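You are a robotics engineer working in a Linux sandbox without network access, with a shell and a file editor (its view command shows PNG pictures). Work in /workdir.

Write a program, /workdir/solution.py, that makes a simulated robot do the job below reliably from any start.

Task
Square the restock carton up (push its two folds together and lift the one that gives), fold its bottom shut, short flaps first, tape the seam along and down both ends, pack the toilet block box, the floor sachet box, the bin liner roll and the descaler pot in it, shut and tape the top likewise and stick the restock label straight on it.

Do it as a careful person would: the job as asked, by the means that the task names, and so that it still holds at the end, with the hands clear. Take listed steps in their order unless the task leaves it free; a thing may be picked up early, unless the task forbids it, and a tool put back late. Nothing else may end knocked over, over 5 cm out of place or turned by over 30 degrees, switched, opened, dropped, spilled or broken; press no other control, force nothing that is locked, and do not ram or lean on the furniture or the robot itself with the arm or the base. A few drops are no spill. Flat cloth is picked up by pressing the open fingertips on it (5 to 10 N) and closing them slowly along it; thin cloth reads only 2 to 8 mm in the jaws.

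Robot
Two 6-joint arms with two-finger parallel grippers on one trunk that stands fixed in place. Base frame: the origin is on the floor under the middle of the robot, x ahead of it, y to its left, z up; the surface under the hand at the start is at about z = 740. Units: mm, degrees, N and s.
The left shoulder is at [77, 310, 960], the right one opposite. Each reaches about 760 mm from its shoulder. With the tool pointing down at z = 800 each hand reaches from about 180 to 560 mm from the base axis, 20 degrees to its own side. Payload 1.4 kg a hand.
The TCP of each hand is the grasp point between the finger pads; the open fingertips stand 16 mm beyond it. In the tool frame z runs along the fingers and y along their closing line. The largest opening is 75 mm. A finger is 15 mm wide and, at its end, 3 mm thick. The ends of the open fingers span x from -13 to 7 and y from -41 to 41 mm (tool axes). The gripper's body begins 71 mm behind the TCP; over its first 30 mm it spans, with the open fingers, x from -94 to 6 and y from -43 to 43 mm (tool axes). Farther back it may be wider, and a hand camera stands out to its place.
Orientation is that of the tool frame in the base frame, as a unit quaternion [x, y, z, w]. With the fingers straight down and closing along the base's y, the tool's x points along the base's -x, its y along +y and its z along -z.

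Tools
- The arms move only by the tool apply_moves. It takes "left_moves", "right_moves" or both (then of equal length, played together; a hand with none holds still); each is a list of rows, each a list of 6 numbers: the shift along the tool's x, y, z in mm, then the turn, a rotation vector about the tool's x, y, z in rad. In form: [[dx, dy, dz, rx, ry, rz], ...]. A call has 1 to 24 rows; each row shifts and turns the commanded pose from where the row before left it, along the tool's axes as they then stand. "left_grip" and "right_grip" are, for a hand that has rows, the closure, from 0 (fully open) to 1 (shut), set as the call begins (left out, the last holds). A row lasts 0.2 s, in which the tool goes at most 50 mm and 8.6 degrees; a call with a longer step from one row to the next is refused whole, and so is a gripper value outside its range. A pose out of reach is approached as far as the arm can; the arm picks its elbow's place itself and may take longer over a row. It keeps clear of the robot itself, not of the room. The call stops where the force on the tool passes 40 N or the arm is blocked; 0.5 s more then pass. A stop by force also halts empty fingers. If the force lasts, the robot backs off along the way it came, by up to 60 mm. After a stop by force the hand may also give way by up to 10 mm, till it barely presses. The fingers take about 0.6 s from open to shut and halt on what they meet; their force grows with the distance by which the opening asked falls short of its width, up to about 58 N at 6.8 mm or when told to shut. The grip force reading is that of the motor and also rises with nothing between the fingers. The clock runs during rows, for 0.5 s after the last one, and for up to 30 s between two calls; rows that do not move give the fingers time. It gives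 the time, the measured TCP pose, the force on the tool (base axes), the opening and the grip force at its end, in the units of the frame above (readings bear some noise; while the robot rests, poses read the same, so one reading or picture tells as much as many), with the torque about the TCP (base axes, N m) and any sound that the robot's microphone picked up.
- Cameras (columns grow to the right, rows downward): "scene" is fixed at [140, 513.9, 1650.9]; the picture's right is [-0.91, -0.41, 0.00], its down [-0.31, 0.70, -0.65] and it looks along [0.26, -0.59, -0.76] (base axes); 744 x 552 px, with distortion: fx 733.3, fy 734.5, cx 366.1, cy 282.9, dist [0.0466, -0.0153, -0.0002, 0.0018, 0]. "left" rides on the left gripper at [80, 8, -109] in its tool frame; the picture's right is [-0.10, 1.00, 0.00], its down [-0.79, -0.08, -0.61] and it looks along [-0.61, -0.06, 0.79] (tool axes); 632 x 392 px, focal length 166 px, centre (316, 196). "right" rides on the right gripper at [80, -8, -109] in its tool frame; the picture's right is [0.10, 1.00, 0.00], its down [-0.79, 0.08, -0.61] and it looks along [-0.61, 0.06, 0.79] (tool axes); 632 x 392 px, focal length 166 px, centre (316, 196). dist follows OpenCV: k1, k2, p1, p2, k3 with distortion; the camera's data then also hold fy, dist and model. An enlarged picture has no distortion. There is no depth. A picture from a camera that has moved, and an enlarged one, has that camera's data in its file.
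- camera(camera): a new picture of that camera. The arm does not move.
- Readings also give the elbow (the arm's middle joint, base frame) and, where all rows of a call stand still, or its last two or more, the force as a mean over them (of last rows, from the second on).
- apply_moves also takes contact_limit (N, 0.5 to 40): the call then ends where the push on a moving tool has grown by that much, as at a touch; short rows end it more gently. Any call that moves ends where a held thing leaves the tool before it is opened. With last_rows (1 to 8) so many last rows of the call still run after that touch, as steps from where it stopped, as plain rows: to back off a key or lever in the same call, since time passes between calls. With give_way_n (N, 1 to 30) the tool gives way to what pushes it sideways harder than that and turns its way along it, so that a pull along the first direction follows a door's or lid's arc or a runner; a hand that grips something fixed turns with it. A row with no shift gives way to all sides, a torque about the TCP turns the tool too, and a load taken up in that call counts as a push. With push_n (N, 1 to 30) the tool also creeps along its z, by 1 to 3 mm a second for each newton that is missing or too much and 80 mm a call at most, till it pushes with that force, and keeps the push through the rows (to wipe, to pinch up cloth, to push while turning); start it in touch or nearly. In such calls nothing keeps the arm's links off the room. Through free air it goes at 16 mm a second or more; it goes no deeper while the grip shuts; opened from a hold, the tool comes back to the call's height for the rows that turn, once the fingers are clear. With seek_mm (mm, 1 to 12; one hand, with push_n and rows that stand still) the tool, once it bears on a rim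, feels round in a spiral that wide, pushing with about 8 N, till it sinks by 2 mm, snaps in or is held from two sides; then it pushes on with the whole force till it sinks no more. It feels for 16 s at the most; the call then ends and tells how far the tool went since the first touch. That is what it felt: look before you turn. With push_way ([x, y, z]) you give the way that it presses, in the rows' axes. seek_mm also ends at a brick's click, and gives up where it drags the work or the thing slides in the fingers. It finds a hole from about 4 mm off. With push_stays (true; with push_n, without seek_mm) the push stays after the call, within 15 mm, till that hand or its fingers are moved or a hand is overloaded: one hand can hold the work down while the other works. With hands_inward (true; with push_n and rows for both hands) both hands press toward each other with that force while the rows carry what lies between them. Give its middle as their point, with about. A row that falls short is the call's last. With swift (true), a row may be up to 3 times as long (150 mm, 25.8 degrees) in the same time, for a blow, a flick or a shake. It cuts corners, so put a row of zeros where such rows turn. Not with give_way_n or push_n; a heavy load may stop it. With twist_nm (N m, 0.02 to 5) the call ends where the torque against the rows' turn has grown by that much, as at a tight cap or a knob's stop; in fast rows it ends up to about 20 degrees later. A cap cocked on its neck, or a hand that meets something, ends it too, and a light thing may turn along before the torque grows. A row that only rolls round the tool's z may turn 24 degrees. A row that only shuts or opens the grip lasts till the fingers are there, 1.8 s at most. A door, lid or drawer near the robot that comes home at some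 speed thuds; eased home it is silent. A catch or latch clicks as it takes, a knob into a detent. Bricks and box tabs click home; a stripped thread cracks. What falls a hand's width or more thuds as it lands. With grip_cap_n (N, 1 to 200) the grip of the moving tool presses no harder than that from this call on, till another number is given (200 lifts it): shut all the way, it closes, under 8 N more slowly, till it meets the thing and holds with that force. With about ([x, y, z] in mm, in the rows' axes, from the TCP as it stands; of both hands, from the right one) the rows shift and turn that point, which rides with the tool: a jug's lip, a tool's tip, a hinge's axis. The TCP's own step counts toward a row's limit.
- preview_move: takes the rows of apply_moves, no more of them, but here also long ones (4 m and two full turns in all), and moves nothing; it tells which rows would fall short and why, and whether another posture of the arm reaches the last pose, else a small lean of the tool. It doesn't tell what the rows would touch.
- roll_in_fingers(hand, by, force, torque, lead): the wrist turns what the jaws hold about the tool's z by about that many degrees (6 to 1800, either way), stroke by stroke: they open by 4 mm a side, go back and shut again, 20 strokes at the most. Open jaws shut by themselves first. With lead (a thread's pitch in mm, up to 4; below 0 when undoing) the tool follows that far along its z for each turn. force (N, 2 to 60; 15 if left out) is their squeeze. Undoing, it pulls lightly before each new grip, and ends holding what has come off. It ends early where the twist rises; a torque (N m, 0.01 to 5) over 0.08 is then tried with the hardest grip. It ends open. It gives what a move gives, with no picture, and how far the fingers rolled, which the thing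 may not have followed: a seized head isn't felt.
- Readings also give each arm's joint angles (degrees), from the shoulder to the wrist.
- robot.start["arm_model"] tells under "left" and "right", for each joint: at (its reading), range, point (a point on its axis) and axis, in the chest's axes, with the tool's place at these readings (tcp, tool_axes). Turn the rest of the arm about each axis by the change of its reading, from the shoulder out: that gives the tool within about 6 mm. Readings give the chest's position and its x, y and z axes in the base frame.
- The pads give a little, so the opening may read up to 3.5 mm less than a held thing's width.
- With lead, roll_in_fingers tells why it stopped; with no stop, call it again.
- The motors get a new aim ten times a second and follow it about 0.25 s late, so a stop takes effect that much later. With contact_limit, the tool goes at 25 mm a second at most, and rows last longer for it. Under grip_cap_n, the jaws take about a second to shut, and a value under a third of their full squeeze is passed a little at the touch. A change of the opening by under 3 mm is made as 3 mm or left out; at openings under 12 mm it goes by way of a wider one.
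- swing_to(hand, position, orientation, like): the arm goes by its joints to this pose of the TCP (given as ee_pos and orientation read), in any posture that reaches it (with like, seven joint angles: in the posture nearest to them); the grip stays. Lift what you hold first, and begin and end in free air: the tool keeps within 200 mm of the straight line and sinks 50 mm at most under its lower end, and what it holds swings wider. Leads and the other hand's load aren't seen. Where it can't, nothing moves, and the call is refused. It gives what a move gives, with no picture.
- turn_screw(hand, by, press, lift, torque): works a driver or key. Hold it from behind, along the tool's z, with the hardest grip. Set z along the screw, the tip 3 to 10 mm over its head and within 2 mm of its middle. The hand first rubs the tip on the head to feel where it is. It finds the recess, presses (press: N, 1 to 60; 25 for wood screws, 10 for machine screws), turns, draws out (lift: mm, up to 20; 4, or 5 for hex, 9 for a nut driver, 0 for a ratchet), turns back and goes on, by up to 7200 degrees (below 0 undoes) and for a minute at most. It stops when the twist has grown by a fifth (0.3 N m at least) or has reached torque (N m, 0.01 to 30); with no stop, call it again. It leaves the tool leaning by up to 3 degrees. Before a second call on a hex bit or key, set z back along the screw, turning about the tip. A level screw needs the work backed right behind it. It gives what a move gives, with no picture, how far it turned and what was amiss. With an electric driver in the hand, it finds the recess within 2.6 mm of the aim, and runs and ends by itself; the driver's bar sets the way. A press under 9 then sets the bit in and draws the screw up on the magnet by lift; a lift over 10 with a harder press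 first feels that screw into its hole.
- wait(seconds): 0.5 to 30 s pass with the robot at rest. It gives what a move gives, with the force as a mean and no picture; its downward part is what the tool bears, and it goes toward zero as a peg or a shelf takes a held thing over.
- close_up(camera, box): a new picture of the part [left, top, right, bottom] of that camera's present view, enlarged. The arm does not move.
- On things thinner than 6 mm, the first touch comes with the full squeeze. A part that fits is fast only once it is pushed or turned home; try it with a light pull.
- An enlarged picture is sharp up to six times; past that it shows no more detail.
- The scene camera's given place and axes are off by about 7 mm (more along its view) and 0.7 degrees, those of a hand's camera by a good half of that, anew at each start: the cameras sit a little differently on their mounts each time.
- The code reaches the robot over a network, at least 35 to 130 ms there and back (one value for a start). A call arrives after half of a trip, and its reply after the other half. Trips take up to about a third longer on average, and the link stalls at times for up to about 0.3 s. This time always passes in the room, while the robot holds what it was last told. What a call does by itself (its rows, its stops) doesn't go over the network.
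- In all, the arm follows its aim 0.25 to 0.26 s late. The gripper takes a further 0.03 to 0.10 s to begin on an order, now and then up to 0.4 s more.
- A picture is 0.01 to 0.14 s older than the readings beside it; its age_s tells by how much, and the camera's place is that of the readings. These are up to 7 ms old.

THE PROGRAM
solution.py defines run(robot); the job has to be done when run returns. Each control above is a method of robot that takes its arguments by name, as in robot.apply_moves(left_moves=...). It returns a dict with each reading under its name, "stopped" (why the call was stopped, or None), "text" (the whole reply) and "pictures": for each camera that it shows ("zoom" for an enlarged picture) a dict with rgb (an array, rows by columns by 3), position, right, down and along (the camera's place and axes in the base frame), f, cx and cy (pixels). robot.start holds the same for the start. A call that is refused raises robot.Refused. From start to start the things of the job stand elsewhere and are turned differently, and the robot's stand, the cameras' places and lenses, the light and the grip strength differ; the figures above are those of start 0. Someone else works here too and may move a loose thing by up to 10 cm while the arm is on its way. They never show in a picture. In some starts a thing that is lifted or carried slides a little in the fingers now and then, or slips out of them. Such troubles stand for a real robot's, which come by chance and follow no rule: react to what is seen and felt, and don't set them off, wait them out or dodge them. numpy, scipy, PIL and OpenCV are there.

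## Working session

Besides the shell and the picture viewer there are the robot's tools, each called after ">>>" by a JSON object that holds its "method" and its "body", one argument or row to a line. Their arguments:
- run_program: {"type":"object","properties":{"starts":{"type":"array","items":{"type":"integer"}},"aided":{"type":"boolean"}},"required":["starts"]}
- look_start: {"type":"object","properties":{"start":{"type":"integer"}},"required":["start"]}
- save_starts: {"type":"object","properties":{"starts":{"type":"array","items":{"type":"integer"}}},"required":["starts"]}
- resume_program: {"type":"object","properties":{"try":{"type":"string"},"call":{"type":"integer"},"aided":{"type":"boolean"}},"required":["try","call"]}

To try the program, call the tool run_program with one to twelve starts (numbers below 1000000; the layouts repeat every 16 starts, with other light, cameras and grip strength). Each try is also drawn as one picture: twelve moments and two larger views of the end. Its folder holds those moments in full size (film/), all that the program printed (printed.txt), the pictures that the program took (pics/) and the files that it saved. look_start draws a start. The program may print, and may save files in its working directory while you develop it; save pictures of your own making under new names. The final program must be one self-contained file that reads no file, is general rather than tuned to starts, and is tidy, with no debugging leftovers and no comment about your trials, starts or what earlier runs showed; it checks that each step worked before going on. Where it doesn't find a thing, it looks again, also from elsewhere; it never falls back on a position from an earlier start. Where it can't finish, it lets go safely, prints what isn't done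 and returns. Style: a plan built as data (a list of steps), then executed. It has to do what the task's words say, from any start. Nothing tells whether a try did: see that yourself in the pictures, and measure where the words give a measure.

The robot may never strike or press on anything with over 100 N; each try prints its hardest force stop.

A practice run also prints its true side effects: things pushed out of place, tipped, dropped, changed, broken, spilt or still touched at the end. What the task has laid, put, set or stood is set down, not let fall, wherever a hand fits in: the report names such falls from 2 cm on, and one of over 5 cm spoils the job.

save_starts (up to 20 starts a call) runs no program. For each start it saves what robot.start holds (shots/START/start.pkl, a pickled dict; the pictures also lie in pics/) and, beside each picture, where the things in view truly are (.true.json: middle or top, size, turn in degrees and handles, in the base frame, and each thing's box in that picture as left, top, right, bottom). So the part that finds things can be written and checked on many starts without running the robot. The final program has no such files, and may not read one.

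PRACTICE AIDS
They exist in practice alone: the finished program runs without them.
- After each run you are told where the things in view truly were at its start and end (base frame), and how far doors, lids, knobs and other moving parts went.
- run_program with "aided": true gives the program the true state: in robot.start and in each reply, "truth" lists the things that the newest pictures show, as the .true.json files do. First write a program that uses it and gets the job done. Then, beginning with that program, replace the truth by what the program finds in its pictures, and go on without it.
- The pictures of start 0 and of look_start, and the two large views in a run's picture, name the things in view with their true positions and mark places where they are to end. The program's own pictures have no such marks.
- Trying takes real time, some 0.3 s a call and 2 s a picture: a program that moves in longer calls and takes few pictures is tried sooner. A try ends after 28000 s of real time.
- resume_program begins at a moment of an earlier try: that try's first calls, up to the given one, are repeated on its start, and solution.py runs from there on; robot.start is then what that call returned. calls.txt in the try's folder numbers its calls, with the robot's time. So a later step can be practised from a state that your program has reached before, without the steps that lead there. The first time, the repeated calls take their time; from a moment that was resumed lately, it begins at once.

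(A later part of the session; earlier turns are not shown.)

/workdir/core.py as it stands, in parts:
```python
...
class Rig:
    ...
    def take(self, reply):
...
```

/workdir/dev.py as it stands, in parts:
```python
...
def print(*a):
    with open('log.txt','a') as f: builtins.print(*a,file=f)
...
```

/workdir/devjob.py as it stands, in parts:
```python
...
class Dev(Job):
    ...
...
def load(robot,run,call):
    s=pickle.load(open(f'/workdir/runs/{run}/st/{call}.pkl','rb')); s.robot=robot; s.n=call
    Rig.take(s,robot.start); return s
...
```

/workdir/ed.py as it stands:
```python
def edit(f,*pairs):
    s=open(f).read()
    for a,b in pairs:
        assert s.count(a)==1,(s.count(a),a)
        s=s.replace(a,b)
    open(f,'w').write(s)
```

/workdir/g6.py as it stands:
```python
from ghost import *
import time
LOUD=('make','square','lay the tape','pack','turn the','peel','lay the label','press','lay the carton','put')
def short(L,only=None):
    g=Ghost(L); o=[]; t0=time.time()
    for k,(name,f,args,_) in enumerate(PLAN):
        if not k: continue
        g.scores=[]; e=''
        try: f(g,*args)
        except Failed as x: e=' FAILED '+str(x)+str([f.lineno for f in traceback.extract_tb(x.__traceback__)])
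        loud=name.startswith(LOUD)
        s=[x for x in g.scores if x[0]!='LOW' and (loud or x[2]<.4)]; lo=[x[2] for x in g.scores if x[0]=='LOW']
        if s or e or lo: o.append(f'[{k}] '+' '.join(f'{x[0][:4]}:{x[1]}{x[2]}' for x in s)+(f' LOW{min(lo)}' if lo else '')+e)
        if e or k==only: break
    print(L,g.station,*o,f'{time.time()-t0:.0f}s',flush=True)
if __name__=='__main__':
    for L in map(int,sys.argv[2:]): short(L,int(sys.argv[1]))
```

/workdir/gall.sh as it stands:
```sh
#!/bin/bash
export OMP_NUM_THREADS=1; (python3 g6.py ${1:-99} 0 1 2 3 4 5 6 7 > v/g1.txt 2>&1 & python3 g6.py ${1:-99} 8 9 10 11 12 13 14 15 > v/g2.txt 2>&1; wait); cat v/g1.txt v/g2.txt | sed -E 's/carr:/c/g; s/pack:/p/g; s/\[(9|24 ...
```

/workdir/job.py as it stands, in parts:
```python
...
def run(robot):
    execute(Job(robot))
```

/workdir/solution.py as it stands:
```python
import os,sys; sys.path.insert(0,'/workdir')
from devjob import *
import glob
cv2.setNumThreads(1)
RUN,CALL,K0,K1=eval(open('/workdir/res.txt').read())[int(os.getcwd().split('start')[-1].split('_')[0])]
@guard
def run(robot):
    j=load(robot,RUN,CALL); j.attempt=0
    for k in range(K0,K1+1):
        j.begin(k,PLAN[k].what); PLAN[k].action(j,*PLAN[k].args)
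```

>>> {"method": "resume_program", "body": {
  "try": "076_start87",
  "call": 132,
  "aided": true
}}

```text
start 87: the program ran to its end; ended at 388 s after 56 calls; force stops 0; side effects: restock carton front bottom is still touched; picture: runs/077_start87/film.png
truly, at the start (base frame, mm): toilet block box middle [365.0, 351.0, 760.0], turned -37.0 degrees; restock carton inside top [425.0, -35.0, 828.0], turned -90.0 degrees; floor sachet box middle [362.0, 162.0, 758.0], turned 135.0 degrees; bin liner roll middle [390.0, 265.0, 758.0], turned 1.0 degrees; descaler pot middle [559.0, 176.0, 760.0], turned 116.0 degrees; restock label middle [645.0, 215.0, 815.0], turned -90.0 degrees; restock carton front bottom flap middle [376.0, -35.0, 742.0], turned to 0.0 degrees (shut 90.0, open 0.0); restock carton left bottom flap middle [380.0, 0.0, 749.0], turned to 0.0 degrees (shut 90.0, open 0.0); restock carton back bottom flap middle [376.0, -205.0, 752.0], turned to 0.0 degrees (shut 90.0, open 0.0); restock carton right bottom flap middle [380.0, -240.0, 745.0], turned to -0.0 degrees (shut 90.0, open 0.0); restock carton left wall middle [470.0, 0.0, 749.0], turned to 2.0 degrees (shut 90.0, open 0.0); restock carton back wall middle [470.0, -205.0, 752.0], turned to 178.0 degrees (shut 90.0, open 0.0); restock carton right wall middle [470.0, -240.0, 745.0], turned to 2.0 degrees (shut 90.0, open 0.0); restock carton left top flap middle [560.0, 0.0, 749.0], turned to 0.0 degrees (shut 90.0, open 0.0); label feeder middle [671.0, 215.0, 777.0], turned -90.0 degrees; restock carton front top flap middle [564.0, -35.0, 742.0], turned to 0.0 degrees (shut 90.0, open 0.0)
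truly, at the end (base frame, mm): restock carton middle [388.0, -183.0, 876.0], turned -43.0 degrees; toilet block box middle [365.0, 351.0, 760.0], turned -37.0 degrees; restock carton inside top [448.0, -120.0, 921.0], turned -43.0 degrees; floor sachet box middle [361.0, 168.0, 758.0], turned 137.0 degrees; bin liner roll middle [390.0, 265.0, 758.0], turned 1.0 degrees; descaler pot middle [528.0, 268.0, 761.0], turned 119.0 degrees; restock label middle [645.0, 215.0, 815.0], turned -90.0 degrees; restock carton left bottom flap middle [391.0, -69.0, 924.0], turned to 88.9 degrees (shut 90.0, open 0.0); restock carton left wall middle [361.0, -38.0, 876.0], turned to 88.2 degrees (shut 90.0, open 0.0); restock carton front bottom flap middle [413.0, -157.0, 950.0], turned to 57.2 degrees (shut 90.0, open 0.0); restock carton right bottom flap middle [508.0, -175.0, 926.0], turned to 86.7 degrees (shut 90.0, open 0.0); restock carton right wall middle [539.0, -205.0, 876.0], turned to 88.2 degrees (shut 90.0, open 0.0); restock carton back bottom flap middle [518.0, -52.0, 969.0], turned to -14.3 degrees (shut 90.0, open 0.0); restock carton left top flap middle [361.0, -38.0, 787.0], turned to 0.0 degrees (shut 90.0, open 0.0); restock carton back wall middle [511.0, -60.0, 876.0], turned to 91.8 degrees (shut 90.0, open 0.0); restock carton front top flap middle [389.0, -183.0, 783.0], turned to 1.0 degrees (shut 90.0, open 0.0)
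truly, parts that move: restock carton front bottom flap turns from 90 (shut) to 0 (open) degrees: 0 at the start, -43.8 to 66.3 on the way, 57.2 at the end; restock carton left bottom flap turns from 90 (shut) to 0 (open) degrees: 0 at the start, 0 to 131.5 on the way, 88.9 at the end; restock carton back bottom flap turns from 90 (shut) to 0 (open) degrees: 0 at the start, -34.6 to 2.9 on the way, -14.3 at the end; restock carton right bottom flap turns from 90 (shut) to 0 (open) degrees: -0 at the start, -0 to 132.6 on the way, 86.7 at the end; restock carton left wall turns from 90 (shut) to 0 (open) degrees: 2 at the start, 2 to 135 on the way, 88.2 at the end; restock carton back wall turns from 90 (shut) to 0 (open) degrees: 178 at the start, 45 to 178 on the way, 91.8 at the end; restock carton right wall turns from 90 (shut) to 0 (open) degrees: 2 at the start, 2 to 135 on the way, 88.2 at the end; restock carton left top flap turns from 90 (shut) to 0 (open) degrees: 0 at the start, 0 to 0 on the way, 0 at the end
```

```bash
cd /workdir && cat runs/077_start87/log.txt | tail -40; python3 build.py; wc final.py; nproc; time ./gall.sh
```

```text
##### 5 spread the long bottom flaps t 261.3 call 132 cpu 1 real 495 MB 99 3647
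   astride both score 0.84 [ 0.5 -0.8 -0.4] [ 0.3  0.9 -0.3]
  see 16 carton 2 [ 434. -120.  876.] 98 [42. 47.] ERR [-2. 10. -0.] 2.8
   moved 11.8
pinched #141 t281 | l [ 349. -114.  985.] err [-0. -1.  1.] F[-2.  3. -0.] w2 | r [ 526. -126. 1001.] err [-1. -1. -0.] F[ 0. -2.  2.] w66
      [ 439. -131.  877.] hd 96 z [   0.    0. -100.] bB1 bT0 bW99 fB0 fT1 lB1 lW81 rB0 rW81
spread #143 t286 | l [ 313. -118.  970.] err [3. 1. 1.] F[ 6. -0.  6.] w2 | r [ 591. -113.  992.] err [-7.  1.  3.] F[-10.  -1.   4.] w66
      [ 444. -126.  876.] hd 97 z [   0.    0. -100.] bB-35 bT2 bW100 fB-44 fT0 lB1 lW80 rB0 rW80
free #147 t292 | l [ 315.  -64. 1012.] err [ 1. -0.  1.] F[ 1. -3.  0.] w44 | r [ 520. -129. 1059.] err [ 0. -2. -2.] F[-4.  2. -4.] w66
      [ 440. -128.  876.] hd 98 z [  -2.    1. -100.] bB-15 bW100 fB-18 fT0 lB1 lT0 lW80 rB0 rW80
  see 17 carton 2 [ 445. -131.  876.] 101 [66. 44.] ERR [ 3. -3. -1.] 3.2
##### 6 fold the short bottom flaps in t 296.2 call 151 cpu 16 real 571 MB 174 3586
   astride both score 0.4 [ 0.3 -0.5 -0.8] [ 0.3  0.5 -0.8]
  see 18 carton 2 [ 445. -132.  876.] 100 [63. 43.] ERR [ 4. -4. -0.] 1.7
   moved 2.18
short in #159 t334 | l [412. -54. 991.] err [-5.  5. -1.] F[-6. 10.  2.] w36 | r [ 472. -210.  989.] err [ 4. -9.  0.] F[-1. -6.  0.] w36
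      [ 444. -136.  876.] hd 100 z [   0.    0. -100.] bB-15 bW95 fB-18 lB22 lT0 lW85 rB24 rT0 rW85
   lag [4.8 8.4]
short in #161 t339 | l [416. -81. 903.] err [-0.  2.  1.] F[ 3. -5.  6.] w36 | r [ 456. -192.  890.] err [ 1. -9. -7.] F[-4.  0.  1.] w36
      [ 446. -138.  876.] hd 100 z [   0.    0. -100.] bB-15 bW92 fB-19 lB132 lT0 lW88 rB133 rT0 rW88
   lag [ -0.4 -10.4]
free #163 t341 | l [413. -73. 972.] err [-1. -1. -5.] F[-5.  3. -3.] w36 | r [ 457. -195.  969.] err [-0. -2. -2.] F[-0.  1. -3.] w36
      [ 437. -129.  876.] hd 97 z [  -0.    0. -100.] bB-14 bW92 fB-19 lB71 lT0 lW88 rB70 rT0 rW88
  see 19 carton 2 [ 437. -131.  876.] 97 [63. 40.] ERR [-0. -2. -0.] 0.3
##### 7 bend the near bottom flap over them t 342.6 call 166 cpu 34 real 656 MB 186 3562
   hold the short flaps right score 1.45 room 22.0 z [-0.1  0.6 -0.8]
   hold a long flap left score 0.69 room 11.0 z [ 0.2 -0.9 -0.4]
barred #177 t368 | l [323. -56. 978.] err [-2.  0. -6.] F[-2.  4.  6.] w2 | r [446. -77. 923.] err [ 1. -3. -2.] F[ 2. -0.  5.] w0
      [ 436. -129.  876.] hd 97 z [   0.    0. -100.] bB-14 bT1 bW92 fB-17 lB97 lT0 lW88 rB100 rW88
   bar miss 3.75
   bend miss 4.99
bent #181 t378 | l [392. -47. 949.] err [-4.  0. -2.] F[-4.  2.  5.] w2 | r [ 447.  -89. 1018.] err [ 0. -3. -2.] F[ 2.  1. -0.] w0
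      [ 440. -129.  876.] hd 97 z [  -1.    0. -100.] bB-14 bW91 fB66 fT0 lB89 lT0 lW89 rB88 rW89
turned #185 t385 | l [357. -94. 957.] err [-1.  0. -3.] F[-1.  1.  7.] w2 | r [ 447.  -90. 1019.] err [ 0. -3. -1.] F[1. 1. 0.] w0
      [ 449. -122.  876.] hd 136 z [  -1.   -0. -100.] bB-14 bW92 fB57 fT1 lB89 lT0 lW88 rB87 rW88
  see 20 carton 2 [ 451. -125.  876.] 137 [69. 41.] ERR [ 2. -4. -0.] 1.0
2382 lines 131380 chars; longest 153 over 140: 12
  2381  16606 131380 final.py
2
0 [ 440. -130.] [1] ct0.97 cb0.68 [2] squa:b1.04 [4] ct1.0 [12] shov:b0.58 turn:l1.04 turn:r0.64 [15] pt1.08 [16] pf0.83 [17] pb0.86 [18] pd0.86 [27] ct1.0 [28] shov:b0.6 [29] labe:l0.86 [30] dab:r1.42 [31] dab:l1.81 dab:r2.0 36s
1 [ 470. -130.] [1] nudg:b1.29 ct0.43 [2] squa:b1.16 [4] ct1.0 [7]  LOW2.0 [12] shov:b0.52 turn:l1.04 turn:r0.76 [15] pt1.08 [16] pf0.5 [17] cb0.75 pb0.86 [18] pd0.72 [27] ct1.0 [29] labe:r0.75 [30] dab:l1.91 [31] dab:l1.81 dab:r2.0 33s
2 [ 420. -130.] [1] cf0.75 [2] squa:b1.33 [4] ct1.0 [12] shov:b0.58 turn:l1.05 turn:r0.55 [15] pt1.05 [16] pf0.95 [17] cb0.75 pb0.86 [18] pd1.06 [27] ct1.0 [28] shov:b0.61 [29] labe:l0.87 [30] dab:r1.98 [31] dab:l1.81 dab:r2.0 40s
3 [ 420. -130.] [1] cf0.77 [2] squa:b0.93 [4] ct1.0 [12] shov:b0.58 turn:l1.05 turn:r0.55 [15] pt1.08 [16] pf0.95 [17] cb0.75 pb0.86 [18] pd1.06 [27] ct1.0 [28] shov:b0.61 [29] labe:l0.87 [30] dab:r1.98 [31] dab:l1.81 dab:r2.0 41s
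4 [ 440. -130.] [1] cf0.75 [2] squa:b0.95 [4] ct1.0 [12] shov:b0.58 turn:l1.04 turn:r0.64 [15] ct0.92 pt1.07 [16] pf0.95 [17] cd0.77 cb0.74 pb0.86 LOW-0.8 [18] pd0.86 [27] ct1.0 [28] shov:b0.6 [29] labe:l0.86 [30] dab:r1.42 [31] dab:l1.81 dab:r2.0 43s
5 [ 440. -130.] [1] nudg:b1.59 ct0.89 cb0.67 cd0.44 LOW-0.8 [2] squa:b1.33 [4] ct0.16 [12] shov:b0.58 turn:l1.04 turn:r0.64 [15] pt1.08 [16] pf0.83 [17] pb0.86 [18] pd0.56 [27] ct0.16 [28] shov:b0.41 [29] labe:l0.01 LOW2.4 [30] dab:r1.98 [31] dab:l1.81 dab:r2.0 38s
6 [ 470. -130.] [1] ct0.42 [2] squa:b0.52 [4] ct1.0 [7]  LOW2.0 [12] shov:b0.52 turn:l1.04 turn:r0.76 [15] ct0.95 pt1.08 [16] pf0.72 [17] cb0.75 pb0.86 [18] pd0.72 [27] ct1.0 [28] shov:b0.61 [29] labe:l0.87 [30] dab:r1.98 [31] dab:l1.81 dab:r2.0 44s
7 [ 440. -130.] [1] cd0.77 [2] squa:b1.06 [4] ct1.0 [12] shov:b0.58 turn:l1.04 turn:r0.64 [15] ct0.95 pt1.1 [16] pf0.83 [17] cb0.75 pb0.86 [18] pd0.86 [27] ct1.0 [28] shov:b0.61 [29] labe:l0.86 [30] dab:r1.42 [31] dab:l1.81 dab:r2.0 40s
8 [ 460. -130.] [1] ct0.89 cf0.75 [2] squa:b1.03 [4] ct1.0 [12] shov:b0.51 turn:l1.04 turn:r0.73 [15] pt1.08 [16] pf0.83 [17] pb0.72 [18] pd0.85 [27] ct1.0 [29] labe:r0.86 [30] dab:l1.9 [31] dab:l1.81 dab:r2.0 32s
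9 [ 470. -130.] [1] ct0.8 cf0.63 cd0.65 [2] squa:b0.87 [4] ct0.96 [7]  LOW2.0 [12] shov:b0.52 turn:l1.04 turn:r0.76 [15] pt1.09 [16] pf0.72 [17] cb0.76 pb0.86 [18] pd0.72 [27] ct1.0 [28] shov:b0.61 [29] labe:r0.86 [30] dab:l1.67 [31] dab:l1.81 dab:r2.0 35s
10 [ 420. -140.] [1] nudg:b1.56 ct0.94 cf0.75 [2] squa:b1.24 [4] ct1.0 [12] shov:b0.56 turn:l1.04 turn:r0.66 [15] pt1.11 [16] pf0.95 [17] pb0.81 [18] pd0.87 [27] ct1.0 [28] shov:b0.63 [29] labe:r0.79 [30] dab:l1.67 [31] dab:l1.81 dab:r2.0 38s
11 [ 460. -130.] [1] ct0.87 cf0.83 [2] squa:b1.13 [4] ct0.91 [12] shov:b0.51 turn:l1.04 turn:r0.73 [15] pt1.09 [16] pf0.95 [17] pb0.81 [18] pd0.85 [27] ct1.0 [29] labe:r0.86 [30] dab:l1.9 [31] dab:l1.81 dab:r2.0 35s
12 [ 430. -130.] [1] ct0.95 cf0.8 cb0.62 cd0.77 [2] squa:b1.01 [4] ct0.98 [12] shov:b0.58 turn:l1.04 turn:r0.6 [15] pt1.1 [16] pf0.95 [17] pb0.81 [18] pd0.84 [27] ct1.0 [28] shov:b0.6 [29] labe:r0.86 [30] dab:l1.91 [31] dab:l1.91 dab:r2.0 39s
13 [ 440. -130.] [1] ct0.5 cb0.75 [2] squa:b1.12 [4] ct1.0 [12] shov:b0.58 turn:l1.04 turn:r0.64 [15] pt1.08 [16] pf0.83 [17] pb0.86 [18] pd0.86 [27] ct1.0 [29] labe:r0.65 [30] dab:l1.91 [31] dab:l1.81 dab:r2.0 29s
14 [ 440. -130.] [1] ct0.92 cf0.75 [2] squa:b0.81 LOW-0.2 [12] shov:b0.58 turn:l1.04 turn:r0.64 [15] pt1.08 [16] pf0.95 [17] cb0.74 pb0.86 [18] pd0.86 [28] shov:b0.61 [29] labe:l0.86 [30] dab:r1.42 [31] dab:l1.81 dab:r2.0 35s
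15 [ 440. -130.] [1] ct0.57 cf0.75 cd0.77 [2] squa:b1.07 [4] ct1.0 [12] shov:b0.58 turn:l1.04 turn:r0.64 [15] pt1.08 [16] pf0.95 [17] pb0.81 [18] pd0.86 [27] ct1.0 [29] labe:r0.79 [30] dab:l1.91 [31] dab:l1.81 dab:r2.0 38s
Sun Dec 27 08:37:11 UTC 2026
real	5m15.628s
user	9m41.196s
sys	0m4.330s
```

```bash
cd /workdir && cp final.py solution.py && python3 -c "import solution; print(len(solution.PLAN))" && grep -n "truth\|self.note\|self.watch\|open(\|print(" solution.py | head -20; tail -75 solution.py
```

```text
33
1574:                print(f'While letting go: {trouble}.')
2321:            print(f'The label is stuck {abs(np.degrees(off[5])):.0f} degrees askew.')
2370:            print(f'Could not {what}: {trouble}.')
2374:                print('Not done: ' + '; '.join(later.what for later in PLAN[k:]) + '.')
2377:    print('The job is done.')
        self.look('carton')
        points = [(0, 0), (24, -38), (-24, -38), (-24, 0), (-24, 38), (24, 38), (24, 0)]
        arm, (track, score) = max(((arm, self.dabbing(arm, points, [])) for arm in self.arms), key=lambda way: way[1][1])
        if score <= 0:
            raise Failed('no hand can reach the label')
        self.reach(arm, shifted(track[0], 22 * UP), 0)
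        for T in track:
            self.press(arm, T)
            self.lift(arm)
        T, shares, _ = MODELS['stuck label'].fit(self.look('carton'), self.box @ LABEL_PLACE, 30, 20)
        off = step(self.box @ LABEL_PLACE, T)
        if shares[0] < 0.6:
            raise Failed('the label is not on the carton')
        if abs(np.degrees(off[5])) > 8:
            print(f'The label is stuck {abs(np.degrees(off[5])):.0f} degrees askew.')


class Step(NamedTuple):
    what: str
    action: Callable
    args: tuple = ()
    back: int = 0       # how many earlier steps a failure undoes


def closing(end):
    return [Step('lay the tape gun ready', Job.ready_gun),
            Step(f'spread the long {end} flaps', Job.spread),
            Step(f'fold the short {end} flaps in', Job.fold_short, back=1),
            Step(f'bend the near {end} flap over them', Job.bend_near, back=1),
            Step(f'shut the near {end} flap', Job.shut_near),
            Step(f'bend the far {end} flap', Job.bend_far, back=1),
            Step(f'shut the far {end} flap', Job.shut_far, back=2),
            Step(f'tape the {end}', Job.tape, back=7)]


PLAN = [Step('find the things', Job.take_stock),
        Step('make room for the carton', Job.make_room),
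        Step('square the carton up', Job.square_up, back=1),
        Step('stand it bottom up', Job.stand_up, (ON_FLAPS, FOLDING)),
        *closing('bottom'),
        Step('lay the carton on its side', Job.turn_over),
        Step('stand it on its bottom', Job.stand_up, (UPRIGHT, PACKING)),
        Step('spread the long top flaps', Job.spread),
        *[Step(f'pack the {name}', Job.pack, (name,)) for name in GOODS],
        *closing('top'),
        Step('put the tape gun back', Job.return_gun),
        Step('turn the carton for the label', Job.present),
        Step('peel the label off', Job.peel_label),
        Step('lay the label on the carton', Job.lay_label),
        Step('press the label down', Job.smooth_label),
        Step('draw the hands clear', Job.clear)]
TRIES = 5


def execute(job, k=0):
    failures = [0] * len(PLAN)
    while k < len(PLAN):
        what, action, args, back = PLAN[k]
        job.attempt = sum(failures[k:k + 2])
        try:
            action(job, *args)
            k += 1
        except Exception as trouble:
            print(f'Could not {what}: {trouble}.')
            failures[k] += 1
            job.recover()
            if failures[k] == TRIES:
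                print('Not done: ' + '; '.join(later.what for later in PLAN[k:]) + '.')
                return
            k = k - back if 'carton' in job.at else min(k, 1)
    print('The job is done.')


def run(robot):
    execute(Job(robot))
```

```bash
cd /workdir && grep -n "time_s" core.py scene.py job.py devjob.py | head; grep -n "def execute" -A 22 job.py; grep -n "def call" -A 32 core.py scene.py | head -80; cat build.py
```

```text
devjob.py:26:        super().take(r); s.last=r; s.t=r.get('time_s',s.t)
devjob.py:31:        extra=[l for l in r.get('text','').split('\n') if l and not l.startswith(('time_s','chest','left_','right_','left joints','right joints','stops so far','Camera','camera','The picture','zoom')) and 'rip' not in l]
845:def execute(job, k=0):
846-    failures = [0] * len(PLAN)
847-    while k < len(PLAN):
848-        what, action, args, back = PLAN[k]
849-        job.attempt = sum(failures[k:k + 2])
850-        job.begin(k, what)
851-        try:
852-            action(job, *args)
853-            k += 1
854-        except Exception as trouble:
855-            print(f'Could not {what}: {trouble}.')
856-            job.trouble(trouble)
857-            failures[k] += 1
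858-            job.recover()
859-            if failures[k] == TRIES:
860-                print('Not done: ' + '; '.join(later.what for later in PLAN[k:]) + '.')
861-                return
862-            k = k - back if 'carton' in job.at else min(k, 1)
863-    print('The job is done.')
864-
865-
866-def run(robot):
867-    execute(Job(robot))
import re,sys
HEAD='''"""Squares up a flat carton, closes and tapes its bottom, packs it, closes and tapes its top and labels it.

The hand cameras first calibrate the arms and find the things. PLAN, at the end, lists the steps. Each step
plans its moves from what was last seen, and checks by feel, sound or sight that it has worked; after a
failure the robot lets go, looks again and takes the plan up where it has to. Units: mm, degrees, N.
"""
from contextlib import contextmanager, suppress
from functools import cached_property, partial
from itertools import islice
from typing import Callable, NamedTuple

import cv2
import numpy as np
from scipy import ndimage, optimize, sparse, spatial
from scipy.spatial.transform import Rotation
'''
DEV=re.compile(r'^\s*(if k % 2: )?(self\.(note|watch|roller|sighted|trouble)|job\.(begin|trouble))\(')
TITLES={'scene':'the things on the table','job':'the steps of the job'}
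out=HEAD
for f in ('core','sight','carton','scene','job'):
    lines=[l for l in open(f+'.py').read().split('\n') if not DEV.match(l) and not re.match(r'(from \S+ )?import ',l)]
    body='\n'.join(lines).strip('\n')
    if f in TITLES: body='# '+'-'*64+' '+TITLES[f]+'\n\n'+body
    out+=('\n' if f=='core' else '\n\n')+body+'\n'
out=re.sub(r'(# -{20,}.*)\n+',r'\1\n\n',out)
if 'optimize.' not in out: out=out.replace('optimize, ','')
compile(out,'final','exec')
open('final.py','w').write(out)
import ast
tree=ast.parse(out)
for fn in ast.walk(tree):
    if isinstance(fn,ast.FunctionDef):
        st={n.id for n in ast.walk(fn) if isinstance(n,ast.Name) and isinstance(n.ctx,ast.Store)}|{a.arg for a in fn.args.args}
        ld={n.id for n in ast.walk(fn) if isinstance(n,ast.Name) and isinstance(n.ctx,ast.Load)}
        if st-ld-{'_','self'}: print('unused in',fn.name,st-ld-{'_','self'})
        if len(re.findall(r'\b'+fn.name+r'\b',out))<2: print('never called',fn.name)
for n in tree.body:
    if isinstance(n,ast.Assign):
        for t in ast.walk(n):
            if isinstance(t,ast.Name) and isinstance(t.ctx,ast.Store) and t.id.isupper() and len(re.findall(r'\b'+t.id+r'\b',out))<2: print('unused const',t.id)
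print(len(out.split('\n')),'lines',len(out),'chars; longest',max(map(len,out.split('\n'))),'over 140:',sum(len(l)>140 for l in out.split('\n')))
```

```bash
cd /workdir && grep -n "def take" -A 14 core.py | head -50; head -5 runs/077_start87/calls.txt | cut -c1-200; grep -n "self.trouble" job.py scene.py core.py
```

```text
356:    def take(self, reply):
357-        for arm in self.arms:
358-            if arm.name + '_ee_pos' in reply:
359-                R = Rotation.from_quat(reply[arm.name + '_orientation']).as_matrix()
360-                arm.read = arm.joints(pose(reply[arm.name + '_ee_pos'], R), true=False)[0]
361-                arm.width = reply[arm.name + '_gripper_width']
362-                arm.force = np.array(reply[arm.name + '_contact_force'])
363-        return reply
364-
365-    def other(self, arm):
366-        return self.right if arm is self.left else self.left
367-
368-    @staticmethod
369-    def rest(arm):
370-        arm.aim, arm.sent, arm.lead, arm.push = arm.now, arm.tool(arm.read, true=False), np.zeros(6), NONE
1 5.5 s apply_moves
2 6.7 s wait
3 6.8 s close_up
4 7.0 s close_up
5 10.1 s apply_moves
scene.py:564:                self.trouble(trouble)
```

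```bash
cd /workdir && sed -n 335,356p core.py; sed -n 545,572p scene.py
```

```text
                while chain[-1] != 1:
                    chain.append(before[chain[-1]])
                edges = list(zip(chain, chain[1:]))
                for a, b in set(edges) - tried:
                    cost[a, b] = cost[b, a] = cost[a, b] * free(line(nodes[a], nodes[b], 14)).all()
                tried.update(edges)
                if all(cost[edge] for edge in edges):
                    return self.tool(np.concatenate([line(nodes[a], nodes[b], 30)[1:] for a, b in edges]))
        raise Failed(f'no free way for the {self.name} arm')


class Rig:
    """Moves the soft arms along true poses, leading the joints by their friction and their load."""

    def __init__(self, robot):
        self.robot, self.heard = robot, ''
        self.left, self.right = self.arms = Arm('left'), Arm('right')
        self.take(robot.start)
        for arm in self.arms:
            self.rest(arm)

    def take(self, reply):
            try:
                self.look('flat carton', 200, 60)
            except Failed:
                self.box, self.flat = box, self.at.pop('flat carton')
                raise
            self.form = Form()

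    def recover(self):
        """After a failure: let go, and look where things are now."""
        for _ in range(3):
            try:
                self.let_go()
                for name in sorted(self.lost):
                    self.look(name, 130, 180)
                    self.lost.remove(name)
                self.find_carton()
                return
            except Exception as trouble:
                print(f'While letting go: {trouble}.')
                self.trouble(trouble)
```

```bash
cd /workdir && python3 - <<'E'
from ed import edit
edit('core.py',("self.robot, self.heard = robot, ''","self.robot, self.heard, self.clock = robot, '', 0"),
 ("    def take(self, reply):\n        for arm in self.arms:\n            if arm.name + '_ee_pos'","    def take(self, reply):\n        self.clock = reply.get('time_s', self.clock)\n        for arm in self.arms:\n            if arm.name + '_ee_pos'"))
edit('job.py',("        job.begin(k, what)\n","        job.begin(k, what)\n        print(f'{job.clock:.0f} s: {what}')\n"))
E
grep -n "clock" core.py scene.py job.py devjob.py sight.py carton.py; python3 build.py && cp final.py solution.py && cp final.py final_v1.py && cp job.py job_v11.py && python3 - <<'E'
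import pickle,solution,time
class Stop(BaseException): pass
class R:
    class Refused(Exception): pass
    start=pickle.load(open('/workdir/shots/0/start.pkl','rb'))
    def __getattr__(s,n):
        def f(**k): print('call',n); raise Stop
        return f
try: solution.run(R())
except Stop: print('ok')
E
```

```text
core.py:350:        self.robot, self.heard, self.clock = robot, '', 0
core.py:357:        self.clock = reply.get('time_s', self.clock)
job.py:851:        print(f'{job.clock:.0f} s: {what}')
2384 lines 131492 chars; longest 153 over 140: 12
0 s: find the things
call apply_moves
ok
```

>>> {"method": "run_program", "body": {
  "starts": [96,97,98,99,100,101,102,103,104,105,106,107],
  "aided": false
}}

```text
start 96: the program ran to its end; ended at 1372 s after 597 calls; force stops 0; side effects: none; picture: runs/078_start96/film.png
truly, at the start (base frame, mm): toilet block box middle [415.0, 100.0, 760.0], turned 28.0 degrees; restock carton inside top [375.0, -135.0, 828.0], turned -90.0 degrees; floor sachet box middle [458.0, 237.0, 758.0], turned 58.0 degrees; bin liner roll middle [613.0, -26.0, 758.0], turned -118.0 degrees; descaler pot middle [323.0, 236.0, 760.0], turned -176.0 degrees; restock label middle [595.0, 115.0, 815.0], turned -90.0 degrees; restock carton left bottom flap middle [330.0, -100.0, 749.0], turned to 0.0 degrees (shut 90.0, open 0.0); restock carton front bottom flap middle [326.0, -135.0, 742.0], turned to 0.0 degrees (shut 90.0, open 0.0); restock carton left wall middle [420.0, -100.0, 749.0], turned to 2.0 degrees (shut 90.0, open 0.0); restock carton back bottom flap middle [326.0, -305.0, 752.0], turned to 0.0 degrees (shut 90.0, open 0.0); restock carton back wall middle [420.0, -305.0, 752.0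], turned to 178.0 degrees (shut 90.0, open 0.0); restock carton right bottom flap middle [330.0, -340.0, 745.0], turned to -0.0 degrees (shut 90.0, open 0.0); restock carton left top flap middle [510.0, -100.0, 749.0], turned to 0.0 degrees (shut 90.0, open 0.0); restock carton front top flap middle [514.0, -135.0, 742.0], turned to 0.0 degrees (shut 90.0, open 0.0); restock carton right wall middle [420.0, -340.0, 745.0], turned to 2.0 degrees (shut 90.0, open 0.0); restock carton back top flap middle [514.0, -305.0, 752.0], turned to 0.0 degrees (shut 90.0, open 0.0)
truly, at the end (base frame, mm): restock carton middle [550.0, -105.0, 792.0], turned -81.0 degrees; toilet block box middle [491.0, -71.0, 767.0], turned 100.0 degrees; restock carton inside top [465.0, -119.0, 748.0], turned -81.0 degrees; floor sachet box middle [523.0, -166.0, 765.0], turned -72.0 degrees; bin liner roll middle [426.0, -104.0, 765.0], turned -101.0 degrees; descaler pot middle [458.0, -180.0, 768.0], turned 179.0 degrees; restock label middle [456.0, -130.0, 845.0], turned -80.0 degrees; red tape gun middle [446.0, -575.0, 769.0], turned 10.0 degrees; restock carton right top flap middle [477.0, -200.0, 839.0], turned to 89.7 degrees (shut 90.0, open 0.0); restock carton right wall middle [485.0, -243.0, 792.0], turned to 87.7 degrees (shut 90.0, open 0.0); restock carton back top flap middle [423.0, -133.0, 843.0], turned to 90.0 degrees (shut 90.0, open 0.0); restock carton back wall middle [380.0, -140.0, 792.0], turned to 92.3 degrees (shut 90.0, open 0.0); restock carton front top flap middle [508.0, -112.0, 843.0], turned to 90.0 degrees (shut 90.0, open 0.0); restock carton back bottom flap middle [423.0, -133.0, 742.0], turned to 90.0 degrees (shut 90.0, open 0.0)
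truly, parts that move: restock carton left bottom flap turns from 90 (shut) to 0 (open) degrees: 0 at the start, 0 to 131.9 on the way, 89.7 at the end; restock carton front bottom flap turns from 90 (shut) to 0 (open) degrees: 0 at the start, -43.9 to 90.3 on the way, 90 at the end; restock carton left wall turns from 90 (shut) to 0 (open) degrees: 2 at the start, 2 to 135 on the way, 87.7 at the end; restock carton back bottom flap turns from 90 (shut) to 0 (open) degrees: 0 at the start, -34.5 to 90.2 on the way, 90 at the end; restock carton back wall turns from 90 (shut) to 0 (open) degrees: 178 at the start, 45 to 178 on the way, 92.3 at the end; restock carton right bottom flap turns from 90 (shut) to 0 (open) degrees: -0 at the start, -0 to 134 on the way, 89.7 at the end; restock carton left top flap turns from 90 (shut) to 0 (open) degrees: 0 at the start, 0 to 126.2 on the way, 89.7 at the end; restock carton front top flap turns from 90 (shut) to 0 (open) degrees: 0 at the start, -34.8 to 90.1 on the way, 90 at the end
0 s: find the things
60 s: make room for the carton
144 s: square the carton up
209 s: stand it bottom up
243 s: lay the tape gun ready
266 s: spread the long bottom flaps
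300 s: fold the short bottom flaps in
354 s: bend the near bottom flap over them
399 s: shut the near bottom flap
423 s: bend the far bottom flap
449 s: shut the far bottom flap
468 s: tape the bottom
580 s: lay the carton on its side
646 s: stand it on its bottom
686 s: spread the long top flaps
727 s: pack the toilet block box
776 s: pack the floor sachet box
831 s: pack the bin liner roll
889 s: pack the descaler pot
940 s: lay the tape gun ready
940 s: spread the long top flaps
940 s: fold the short top flaps in
970 s: bend the near top flap over them
1014 s: shut the near top flap
1032 s: bend the far top flap
1055 s: shut the far top flap
1073 s: tape the top
1186 s: put the tape gun back
1208 s: turn the carton for the label
1243 s: peel the label off
1276 s: lay the label on the carton
1307 s: press the label down
1367 s: draw the hands clear
The job is done.

start 97: the program ran to its end; ended at 1648 s after 720 calls; force stops 0; side effects: none; picture: runs/078_start97/film.png
truly, at the start (base frame, mm): restock carton middle [494.0, -76.0, 742.0], turned -60.0 degrees; toilet block box middle [417.0, 139.0, 760.0], turned -17.0 degrees; restock carton inside top [456.0, -98.0, 828.0], turned -60.0 degrees; floor sachet box middle [554.0, 183.0, 758.0], turned 84.0 degrees; bin liner roll middle [458.0, 308.0, 758.0], turned -130.0 degrees; descaler pot middle [576.0, 290.0, 760.0], turned 150.0 degrees; restock label middle [748.0, 93.0, 815.0], turned -67.0 degrees; restock carton left bottom flap middle [399.0, -90.0, 749.0], turned to 0.0 degrees (shut 90.0, open 0.0); restock carton front bottom flap middle [413.0, -123.0, 742.0], turned to 0.0 degrees (shut 90.0, open 0.0); restock carton left wall middle [477.0, -46.0, 749.0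], turned to 2.0 degrees (shut 90.0, open 0.0); restock carton back bottom flap middle [497.0, -270.0, 752.0], turned to 0.0 degrees (shut 90.0, open 0.0); restock carton left top flap middle [555.0, -1.0, 749.0], turned to 0.0 degrees (shut 90.0, open 0.0); restock carton front top flap middle [576.0, -30.0, 742.0], turned to 0.0 degrees (shut 90.0, open 0.0); restock carton right bottom flap middle [518.0, -299.0, 745.0], turned to -0.0 degrees (shut 90.0, open 0.0); restock carton back wall middle [578.0, -224.0, 752.0], turned to 178.0 degrees (shut 90.0, open 0.0)
truly, at the end (base frame, mm): restock carton middle [549.0, -44.0, 792.0], turned -42.0 degrees; toilet block box middle [481.0, -44.0, 767.0], turned 139.0 degrees; restock carton inside top [491.0, -108.0, 748.0], turned -42.0 degrees; bin liner roll middle [450.0, -105.0, 765.0], turned -40.0 degrees; descaler pot middle [528.0, -159.0, 768.0], turned 152.0 degrees; restock label middle [483.0, -122.0, 845.0], turned -41.0 degrees; restock carton back wall middle [438.0, -177.0, 792.0], turned to 92.2 degrees (shut 90.0, open 0.0); restock carton back top flap middle [467.0, -145.0, 843.0], turned to 90.0 degrees (shut 90.0, open 0.0); red tape gun middle [584.0, -484.0, 769.0], turned 10.0 degrees; restock carton back bottom flap middle [467.0, -145.0, 742.0], turned to 90.0 degrees (shut 90.0, open 0.0); restock carton right wall middle [584.0, -192.0, 792.0], turned to 87.8 degrees (shut 90.0, open 0.0); restock carton left top flap middle [436.0, -57.0, 839.0], turned to 89.7 degrees (shut 90.0, open 0.0)
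truly, parts that move: restock carton left bottom flap turns from 90 (shut) to 0 (open) degrees: 0 at the start, 0 to 131.2 on the way, 89.7 at the end; restock carton front bottom flap turns from 90 (shut) to 0 (open) degrees: 0 at the start, -45 to 90.3 on the way, 90 at the end; restock carton left wall turns from 90 (shut) to 0 (open) degrees: 2 at the start, 2 to 135 on the way, 87.8 at the end; restock carton back bottom flap turns from 90 (shut) to 0 (open) degrees: 0 at the start, -24.1 to 90.1 on the way, 90 at the end; restock carton left top flap turns from 90 (shut) to 0 (open) degrees: 0 at the start, 0 to 126.3 on the way, 89.7 at the end; restock carton front top flap turns from 90 (shut) to 0 (open) degrees: 0 at the start, -30.8 to 89.9 on the way, 89.8 at the end; restock carton right bottom flap turns from 90 (shut) to 0 (open) degrees: -0 at the start, -0.1 to 129.3 on the way, 89.7 at the end; restock carton back wall turns from 90 (shut) to 0 (open) degrees: 178 at the start, 45 to 178 on the way, 92.2 at the end
0 s: find the things
60 s: make room for the carton
189 s: square the carton up
332 s: stand it bottom up
373 s: lay the tape gun ready
395 s: spread the long bottom flaps
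446 s: fold the short bottom flaps in
492 s: bend the near bottom flap over them
538 s: shut the near bottom flap
562 s: bend the far bottom flap
587 s: shut the far bottom flap
604 s: tape the bottom
712 s: lay the carton on its side
Could not lay the carton on its side: the robot stopped: stopped in row 4 (left hand): the arm was blocked (hand on something outside); the commanded pose is now the measured one.
788 s: lay the carton on its side
Could not lay the carton on its side: the robot stopped: stopped in row 4 (left hand): the arm was blocked (hand on something outside); the commanded pose is now the measured one.
837 s: lay the carton on its side
Could not lay the carton on its side: the robot stopped: stopped in row 2 (right hand): the held thing left the tool; the commanded pose is now the measured one.
889 s: lay the carton on its side
889 s: stand it on its bottom
931 s: spread the long top flaps
Could not spread the long top flaps: the flap is not in the jaws.
979 s: spread the long top flaps
1036 s: pack the toilet block box
1092 s: pack the floor sachet box
1142 s: pack the bin liner roll
1222 s: pack the descaler pot
1267 s: lay the tape gun ready
1267 s: spread the long top flaps
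1267 s: fold the short top flaps in
1296 s: bend the near top flap over them
1344 s: shut the near top flap
1363 s: bend the far top flap
1386 s: shut the far top flap
1403 s: tape the top
1513 s: put the tape gun back
1536 s: turn the carton for the label
1536 s: peel the label off
1550 s: lay the label on the carton
1579 s: press the label down
1639 s: draw the hands clear
The job is done.

start 98: the program ran to its end; ended at 1358 s after 618 calls; force stops 0; side effects: none; picture: runs/078_start98/film.png
truly, at the start (base frame, mm): restock carton middle [373.0, -120.0, 742.0], turned -97.0 degrees; toilet block box middle [296.0, 132.0, 760.0], turned -75.0 degrees; restock carton inside top [329.0, -114.0, 828.0], turned -97.0 degrees; floor sachet box middle [403.0, 83.0, 758.0], turned -142.0 degrees; bin liner roll middle [275.0, 302.0, 758.0], turned -86.0 degrees; descaler pot middle [372.0, 310.0, 760.0], turned 21.0 degrees; restock label middle [579.0, 194.0, 815.0], turned -105.0 degrees; restock carton left bottom flap middle [288.0, -74.0, 749.0], turned to 0.0 degrees (shut 90.0, open 0.0); restock carton left wall middle [378.0, -85.0, 749.0], turned to 2.0 degrees (shut 90.0, open 0.0); restock carton front bottom flap middle [280.0, -108.0, 742.0], turned to 0.0 degrees (shut 90.0, open 0.0); restock carton left top flap middle [467.0, -97.0, 749.0], turned to 0.0 degrees (shut 90.0, open 0.0); restock carton front top flap middle [466.0, -132.0, 742.0], turned to 0.0 degrees (shut 90.0, open 0.0); restock carton back bottom flap middle [258.0, -277.0, 752.0], turned to 0.0 degrees (shut 90.0, open 0.0); restock carton back wall middle [352.0, -288.0, 752.0], turned to 178.0 degrees (shut 90.0, open 0.0); restock carton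 back top flap middle [445.0, -300.0, 752.0], turned to 0.0 degrees (shut 90.0, open 0.0); label feeder middle [604.0, 187.0, 777.0], turned -105.0 degrees
truly, at the end (base frame, mm): restock carton middle [548.0, -101.0, 792.0], turned -80.0 degrees; toilet block box middle [497.0, -63.0, 767.0], turned -75.0 degrees; restock carton inside top [463.0, -116.0, 748.0], turned -80.0 degrees; floor sachet box middle [518.0, -168.0, 765.0], turned -70.0 degrees; bin liner roll middle [438.0, -92.0, 765.0], turned -80.0 degrees; descaler pot middle [456.0, -183.0, 768.0], turned -19.0 degrees; restock label middle [447.0, -123.0, 845.0], turned -80.0 degrees; red tape gun middle [441.0, -534.0, 769.0], turned -1.0 degrees; restock carton right top flap middle [476.0, -197.0, 839.0], turned to 89.7 degrees (shut 90.0, open 0.0); restock carton right wall middle [485.0, -239.0, 792.0], turned to 87.7 degrees (shut 90.0, open 0.0); restock carton back top flap middle [421.0, -130.0, 843.0], turned to 90.0 degrees (shut 90.0, open 0.0); restock carton back wall middle [379.0, -138.0, 792.0], turned to 92.3 degrees (shut 90.0, open 0.0); restock carton front top flap middle [506.0, -109.0, 843.0], turned to 90.0 degrees (shut 90.0, open 0.0); restock carton back bottom flap middle [421.0, -130.0, 742.0], turned to 90.0 degrees (shut 90.0, open 0.0)
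truly, parts that move: restock carton left bottom flap turns from 90 (shut) to 0 (open) degrees: 0 at the start, 0 to 133.9 on the way, 89.7 at the end; restock carton left wall turns from 90 (shut) to 0 (open) degrees: 2 at the start, 2 to 135 on the way, 87.7 at the end; restock carton front bottom flap turns from 90 (shut) to 0 (open) degrees: 0 at the start, -43.4 to 90.3 on the way, 90 at the end; restock carton left top flap turns from 90 (shut) to 0 (open) degrees: 0 at the start, 0 to 126.2 on the way, 89.7 at the end; restock carton front top flap turns from 90 (shut) to 0 (open) degrees: 0 at the start, -32 to 90 on the way, 90 at the end; restock carton back bottom flap turns from 90 (shut) to 0 (open) degrees: 0 at the start, -43.4 to 90 on the way, 90 at the end; restock carton back wall turns from 90 (shut) to 0 (open) degrees: 178 at the start, 45 to 178 on the way, 92.3 at the end; restock carton back top flap turns from 90 (shut) to 0 (open) degrees: 0 at the start, -44.1 to 90.3 on the way, 90 at the end
0 s: find the things
57 s: make room for the carton
115 s: square the carton up
175 s: stand it bottom up
208 s: lay the tape gun ready
228 s: spread the long bottom flaps
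259 s: fold the short bottom flaps in
310 s: bend the near bottom flap over them
354 s: shut the near bottom flap
377 s: bend the far bottom flap
402 s: shut the far bottom flap
420 s: tape the bottom
520 s: lay the carton on its side
580 s: stand it on its bottom
624 s: spread the long top flaps
658 s: pack the toilet block box
Could not pack the toilet block box: the robot stopped: stopped in row 5 (right hand): the held thing left the tool; the commanded pose is now the measured one.
716 s: pack the toilet block box
770 s: pack the floor sachet box
819 s: pack the bin liner roll
903 s: pack the descaler pot
956 s: lay the tape gun ready
956 s: spread the long top flaps
956 s: fold the short top flaps in
979 s: bend the near top flap over them
1021 s: shut the near top flap
1038 s: bend the far top flap
1060 s: shut the far top flap
1076 s: tape the top
1186 s: put the tape gun back
1208 s: turn the carton for the label
1236 s: peel the label off
1260 s: lay the label on the carton
1288 s: press the label down
1353 s: draw the hands clear
The job is done.

start 99: the program ran to its end; ended at 1315 s after 581 calls; force stops 0; side effects: none; picture: runs/078_start99/film.png
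truly, at the start (base frame, mm): restock carton middle [445.0, -81.0, 742.0], turned -95.0 degrees; toilet block box middle [295.0, 161.0, 760.0], turned 71.0 degrees; restock carton inside top [400.0, -77.0, 828.0], turned -95.0 degrees; floor sachet box middle [407.0, 116.0, 758.0], turned -104.0 degrees; bin liner roll middle [286.0, 319.0, 758.0], turned -54.0 degrees; descaler pot middle [471.0, 304.0, 760.0], turned 151.0 degrees; restock label middle [610.0, 218.0, 815.0], turned -121.0 degrees; restock carton left bottom flap middle [359.0, -37.0, 749.0], turned to 0.0 degrees (shut 90.0, open 0.0); restock carton front bottom flap middle [351.0, -72.0, 742.0], turned to 0.0 degrees (shut 90.0, open 0.0); restock carton left wall middle [448.0, -46.0, 749.0], turned to 2.0 degrees (shut 90.0, open 0.0); restock carton back bottom flap middle [335.0, -241.0, 752.0], turned to 0.0 degrees (shut 90.0, open 0.0); restock carton right bottom flap middle [336.0, -276.0, 745.0], turned to -0.0 degrees (shut 90.0, open 0.0); restock carton back wall middle [429.0, -250.0, 752.0], turned to 178.0 degrees (shut 90.0, open 0.0); label feeder middle [632.0, 205.0, 777.0], turned -121.0 degrees; restock carton left top flap middle [538.0, -54.0, 749.0], turned to 0.0 degrees (shut 90.0, open 0.0); restock carton front top flap middle [538.0, -90.0, 742.0], turned to 0.0 degrees (shut 90.0, open 0.0)
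truly, at the end (base frame, mm): restock carton middle [566.0, -114.0, 792.0], turned -85.0 degrees; toilet block box middle [509.0, -66.0, 767.0], turned 100.0 degrees; restock carton inside top [480.0, -122.0, 748.0], turned -85.0 degrees; floor sachet box middle [537.0, -174.0, 765.0], turned 105.0 degrees; bin liner roll middle [451.0, -88.0, 765.0], turned 97.0 degrees; descaler pot middle [473.0, -183.0, 768.0], turned 64.0 degrees; restock label middle [475.0, -129.0, 845.0], turned -85.0 degrees; red tape gun middle [459.0, -501.0, 769.0], turned 27.0 degrees; restock carton right wall middle [492.0, -246.0, 792.0], turned to 87.7 degrees (shut 90.0, open 0.0); restock carton right top flap middle [486.0, -204.0, 839.0], turned to 89.8 degrees (shut 90.0, open 0.0); restock carton back top flap middle [437.0, -132.0, 843.0], turned to 90.1 degrees (shut 90.0, open 0.0); restock carton back wall middle [394.0, -136.0, 792.0], turned to 92.3 degrees (shut 90.0, open 0.0); restock carton front top flap middle [523.0, -118.0, 843.0], turned to 90.1 degrees (shut 90.0, open 0.0); restock carton back bottom flap middle [437.0, -132.0, 742.0], turned to 90.0 degrees (shut 90.0, open 0.0)
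truly, parts that move: restock carton left bottom flap turns from 90 (shut) to 0 (open) degrees: 0 at the start, 0 to 134.1 on the way, 89.7 at the end; restock carton front bottom flap turns from 90 (shut) to 0 (open) degrees: 0 at the start, -43.7 to 90.3 on the way, 90 at the end; restock carton left wall turns from 90 (shut) to 0 (open) degrees: 2 at the start, 2 to 135 on the way, 87.7 at the end; restock carton back bottom flap turns from 90 (shut) to 0 (open) degrees: 0 at the start, -31.5 to 90.2 on the way, 90 at the end; restock carton right bottom flap turns from 90 (shut) to 0 (open) degrees: -0 at the start, -0 to 131.9 on the way, 89.7 at the end; restock carton back wall turns from 90 (shut) to 0 (open) degrees: 178 at the start, 45 to 178 on the way, 92.3 at the end; restock carton left top flap turns from 90 (shut) to 0 (open) degrees: 0 at the start, 0 to 126.2 on the way, 89.8 at the end; restock carton front top flap turns from 90 (shut) to 0 (open) degrees: 0 at the start, -29.4 to 90.2 on the way, 90.1 at the end
0 s: find the things
59 s: make room for the carton
121 s: square the carton up
182 s: stand it bottom up
214 s: lay the tape gun ready
235 s: spread the long bottom flaps
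268 s: fold the short bottom flaps in
314 s: bend the near bottom flap over them
358 s: shut the near bottom flap
383 s: bend the far bottom flap
408 s: shut the far bottom flap
424 s: tape the bottom
530 s: lay the carton on its side
597 s: stand it on its bottom
640 s: spread the long top flaps
680 s: pack the toilet block box
743 s: pack the floor sachet box
789 s: pack the bin liner roll
856 s: pack the descaler pot
900 s: lay the tape gun ready
900 s: spread the long top flaps
900 s: fold the short top flaps in
927 s: bend the near top flap over them
973 s: shut the near top flap
992 s: bend the far top flap
1016 s: shut the far top flap
1032 s: tape the top
1139 s: put the tape gun back
1159 s: turn the carton for the label
1188 s: peel the label off
1214 s: lay the label on the carton
1242 s: press the label down
1310 s: draw the hands clear
The job is done.

start 100: the program ran to its end; ended at 1653 s after 720 calls; force stops 0; side effects: none; picture: runs/078_start100/film.png
truly, at the start (base frame, mm): restock carton middle [528.0, -138.0, 742.0], turned -91.0 degrees; toilet block box middle [523.0, 133.0, 760.0], turned -23.0 degrees; restock carton inside top [484.0, -137.0, 828.0], turned -91.0 degrees; floor sachet box middle [325.0, -61.0, 758.0], turned 50.0 degrees; bin liner roll middle [613.0, 249.0, 758.0], turned -164.0 degrees; descaler pot middle [394.0, 131.0, 760.0], turned -111.0 degrees; restock label middle [665.0, 113.0, 815.0], turned -91.0 degrees; restock carton front bottom flap middle [434.0, -137.0, 742.0], turned to 0.0 degrees (shut 90.0, open 0.0); restock carton left bottom flap middle [439.0, -102.0, 749.0], turned to 0.0 degrees (shut 90.0, open 0.0); restock carton back bottom flap middle [432.0,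 -307.0, 752.0], turned to 0.0 degrees (shut 90.0, open 0.0); restock carton left wall middle [529.0, -103.0, 749.0], turned to 2.0 degrees (shut 90.0, open 0.0); restock carton back wall middle [526.0, -308.0, 752.0], turned to 178.0 degrees (shut 90.0, open 0.0); restock carton left top flap middle [619.0, -104.0, 749.0], turned to 0.0 degrees (shut 90.0, open 0.0); restock carton front top flap middle [622.0, -139.0, 742.0], turned to 0.0 degrees (shut 90.0, open 0.0); restock carton back top flap middle [620.0, -309.0, 752.0], turned to 0.0 degrees (shut 90.0, open 0.0)
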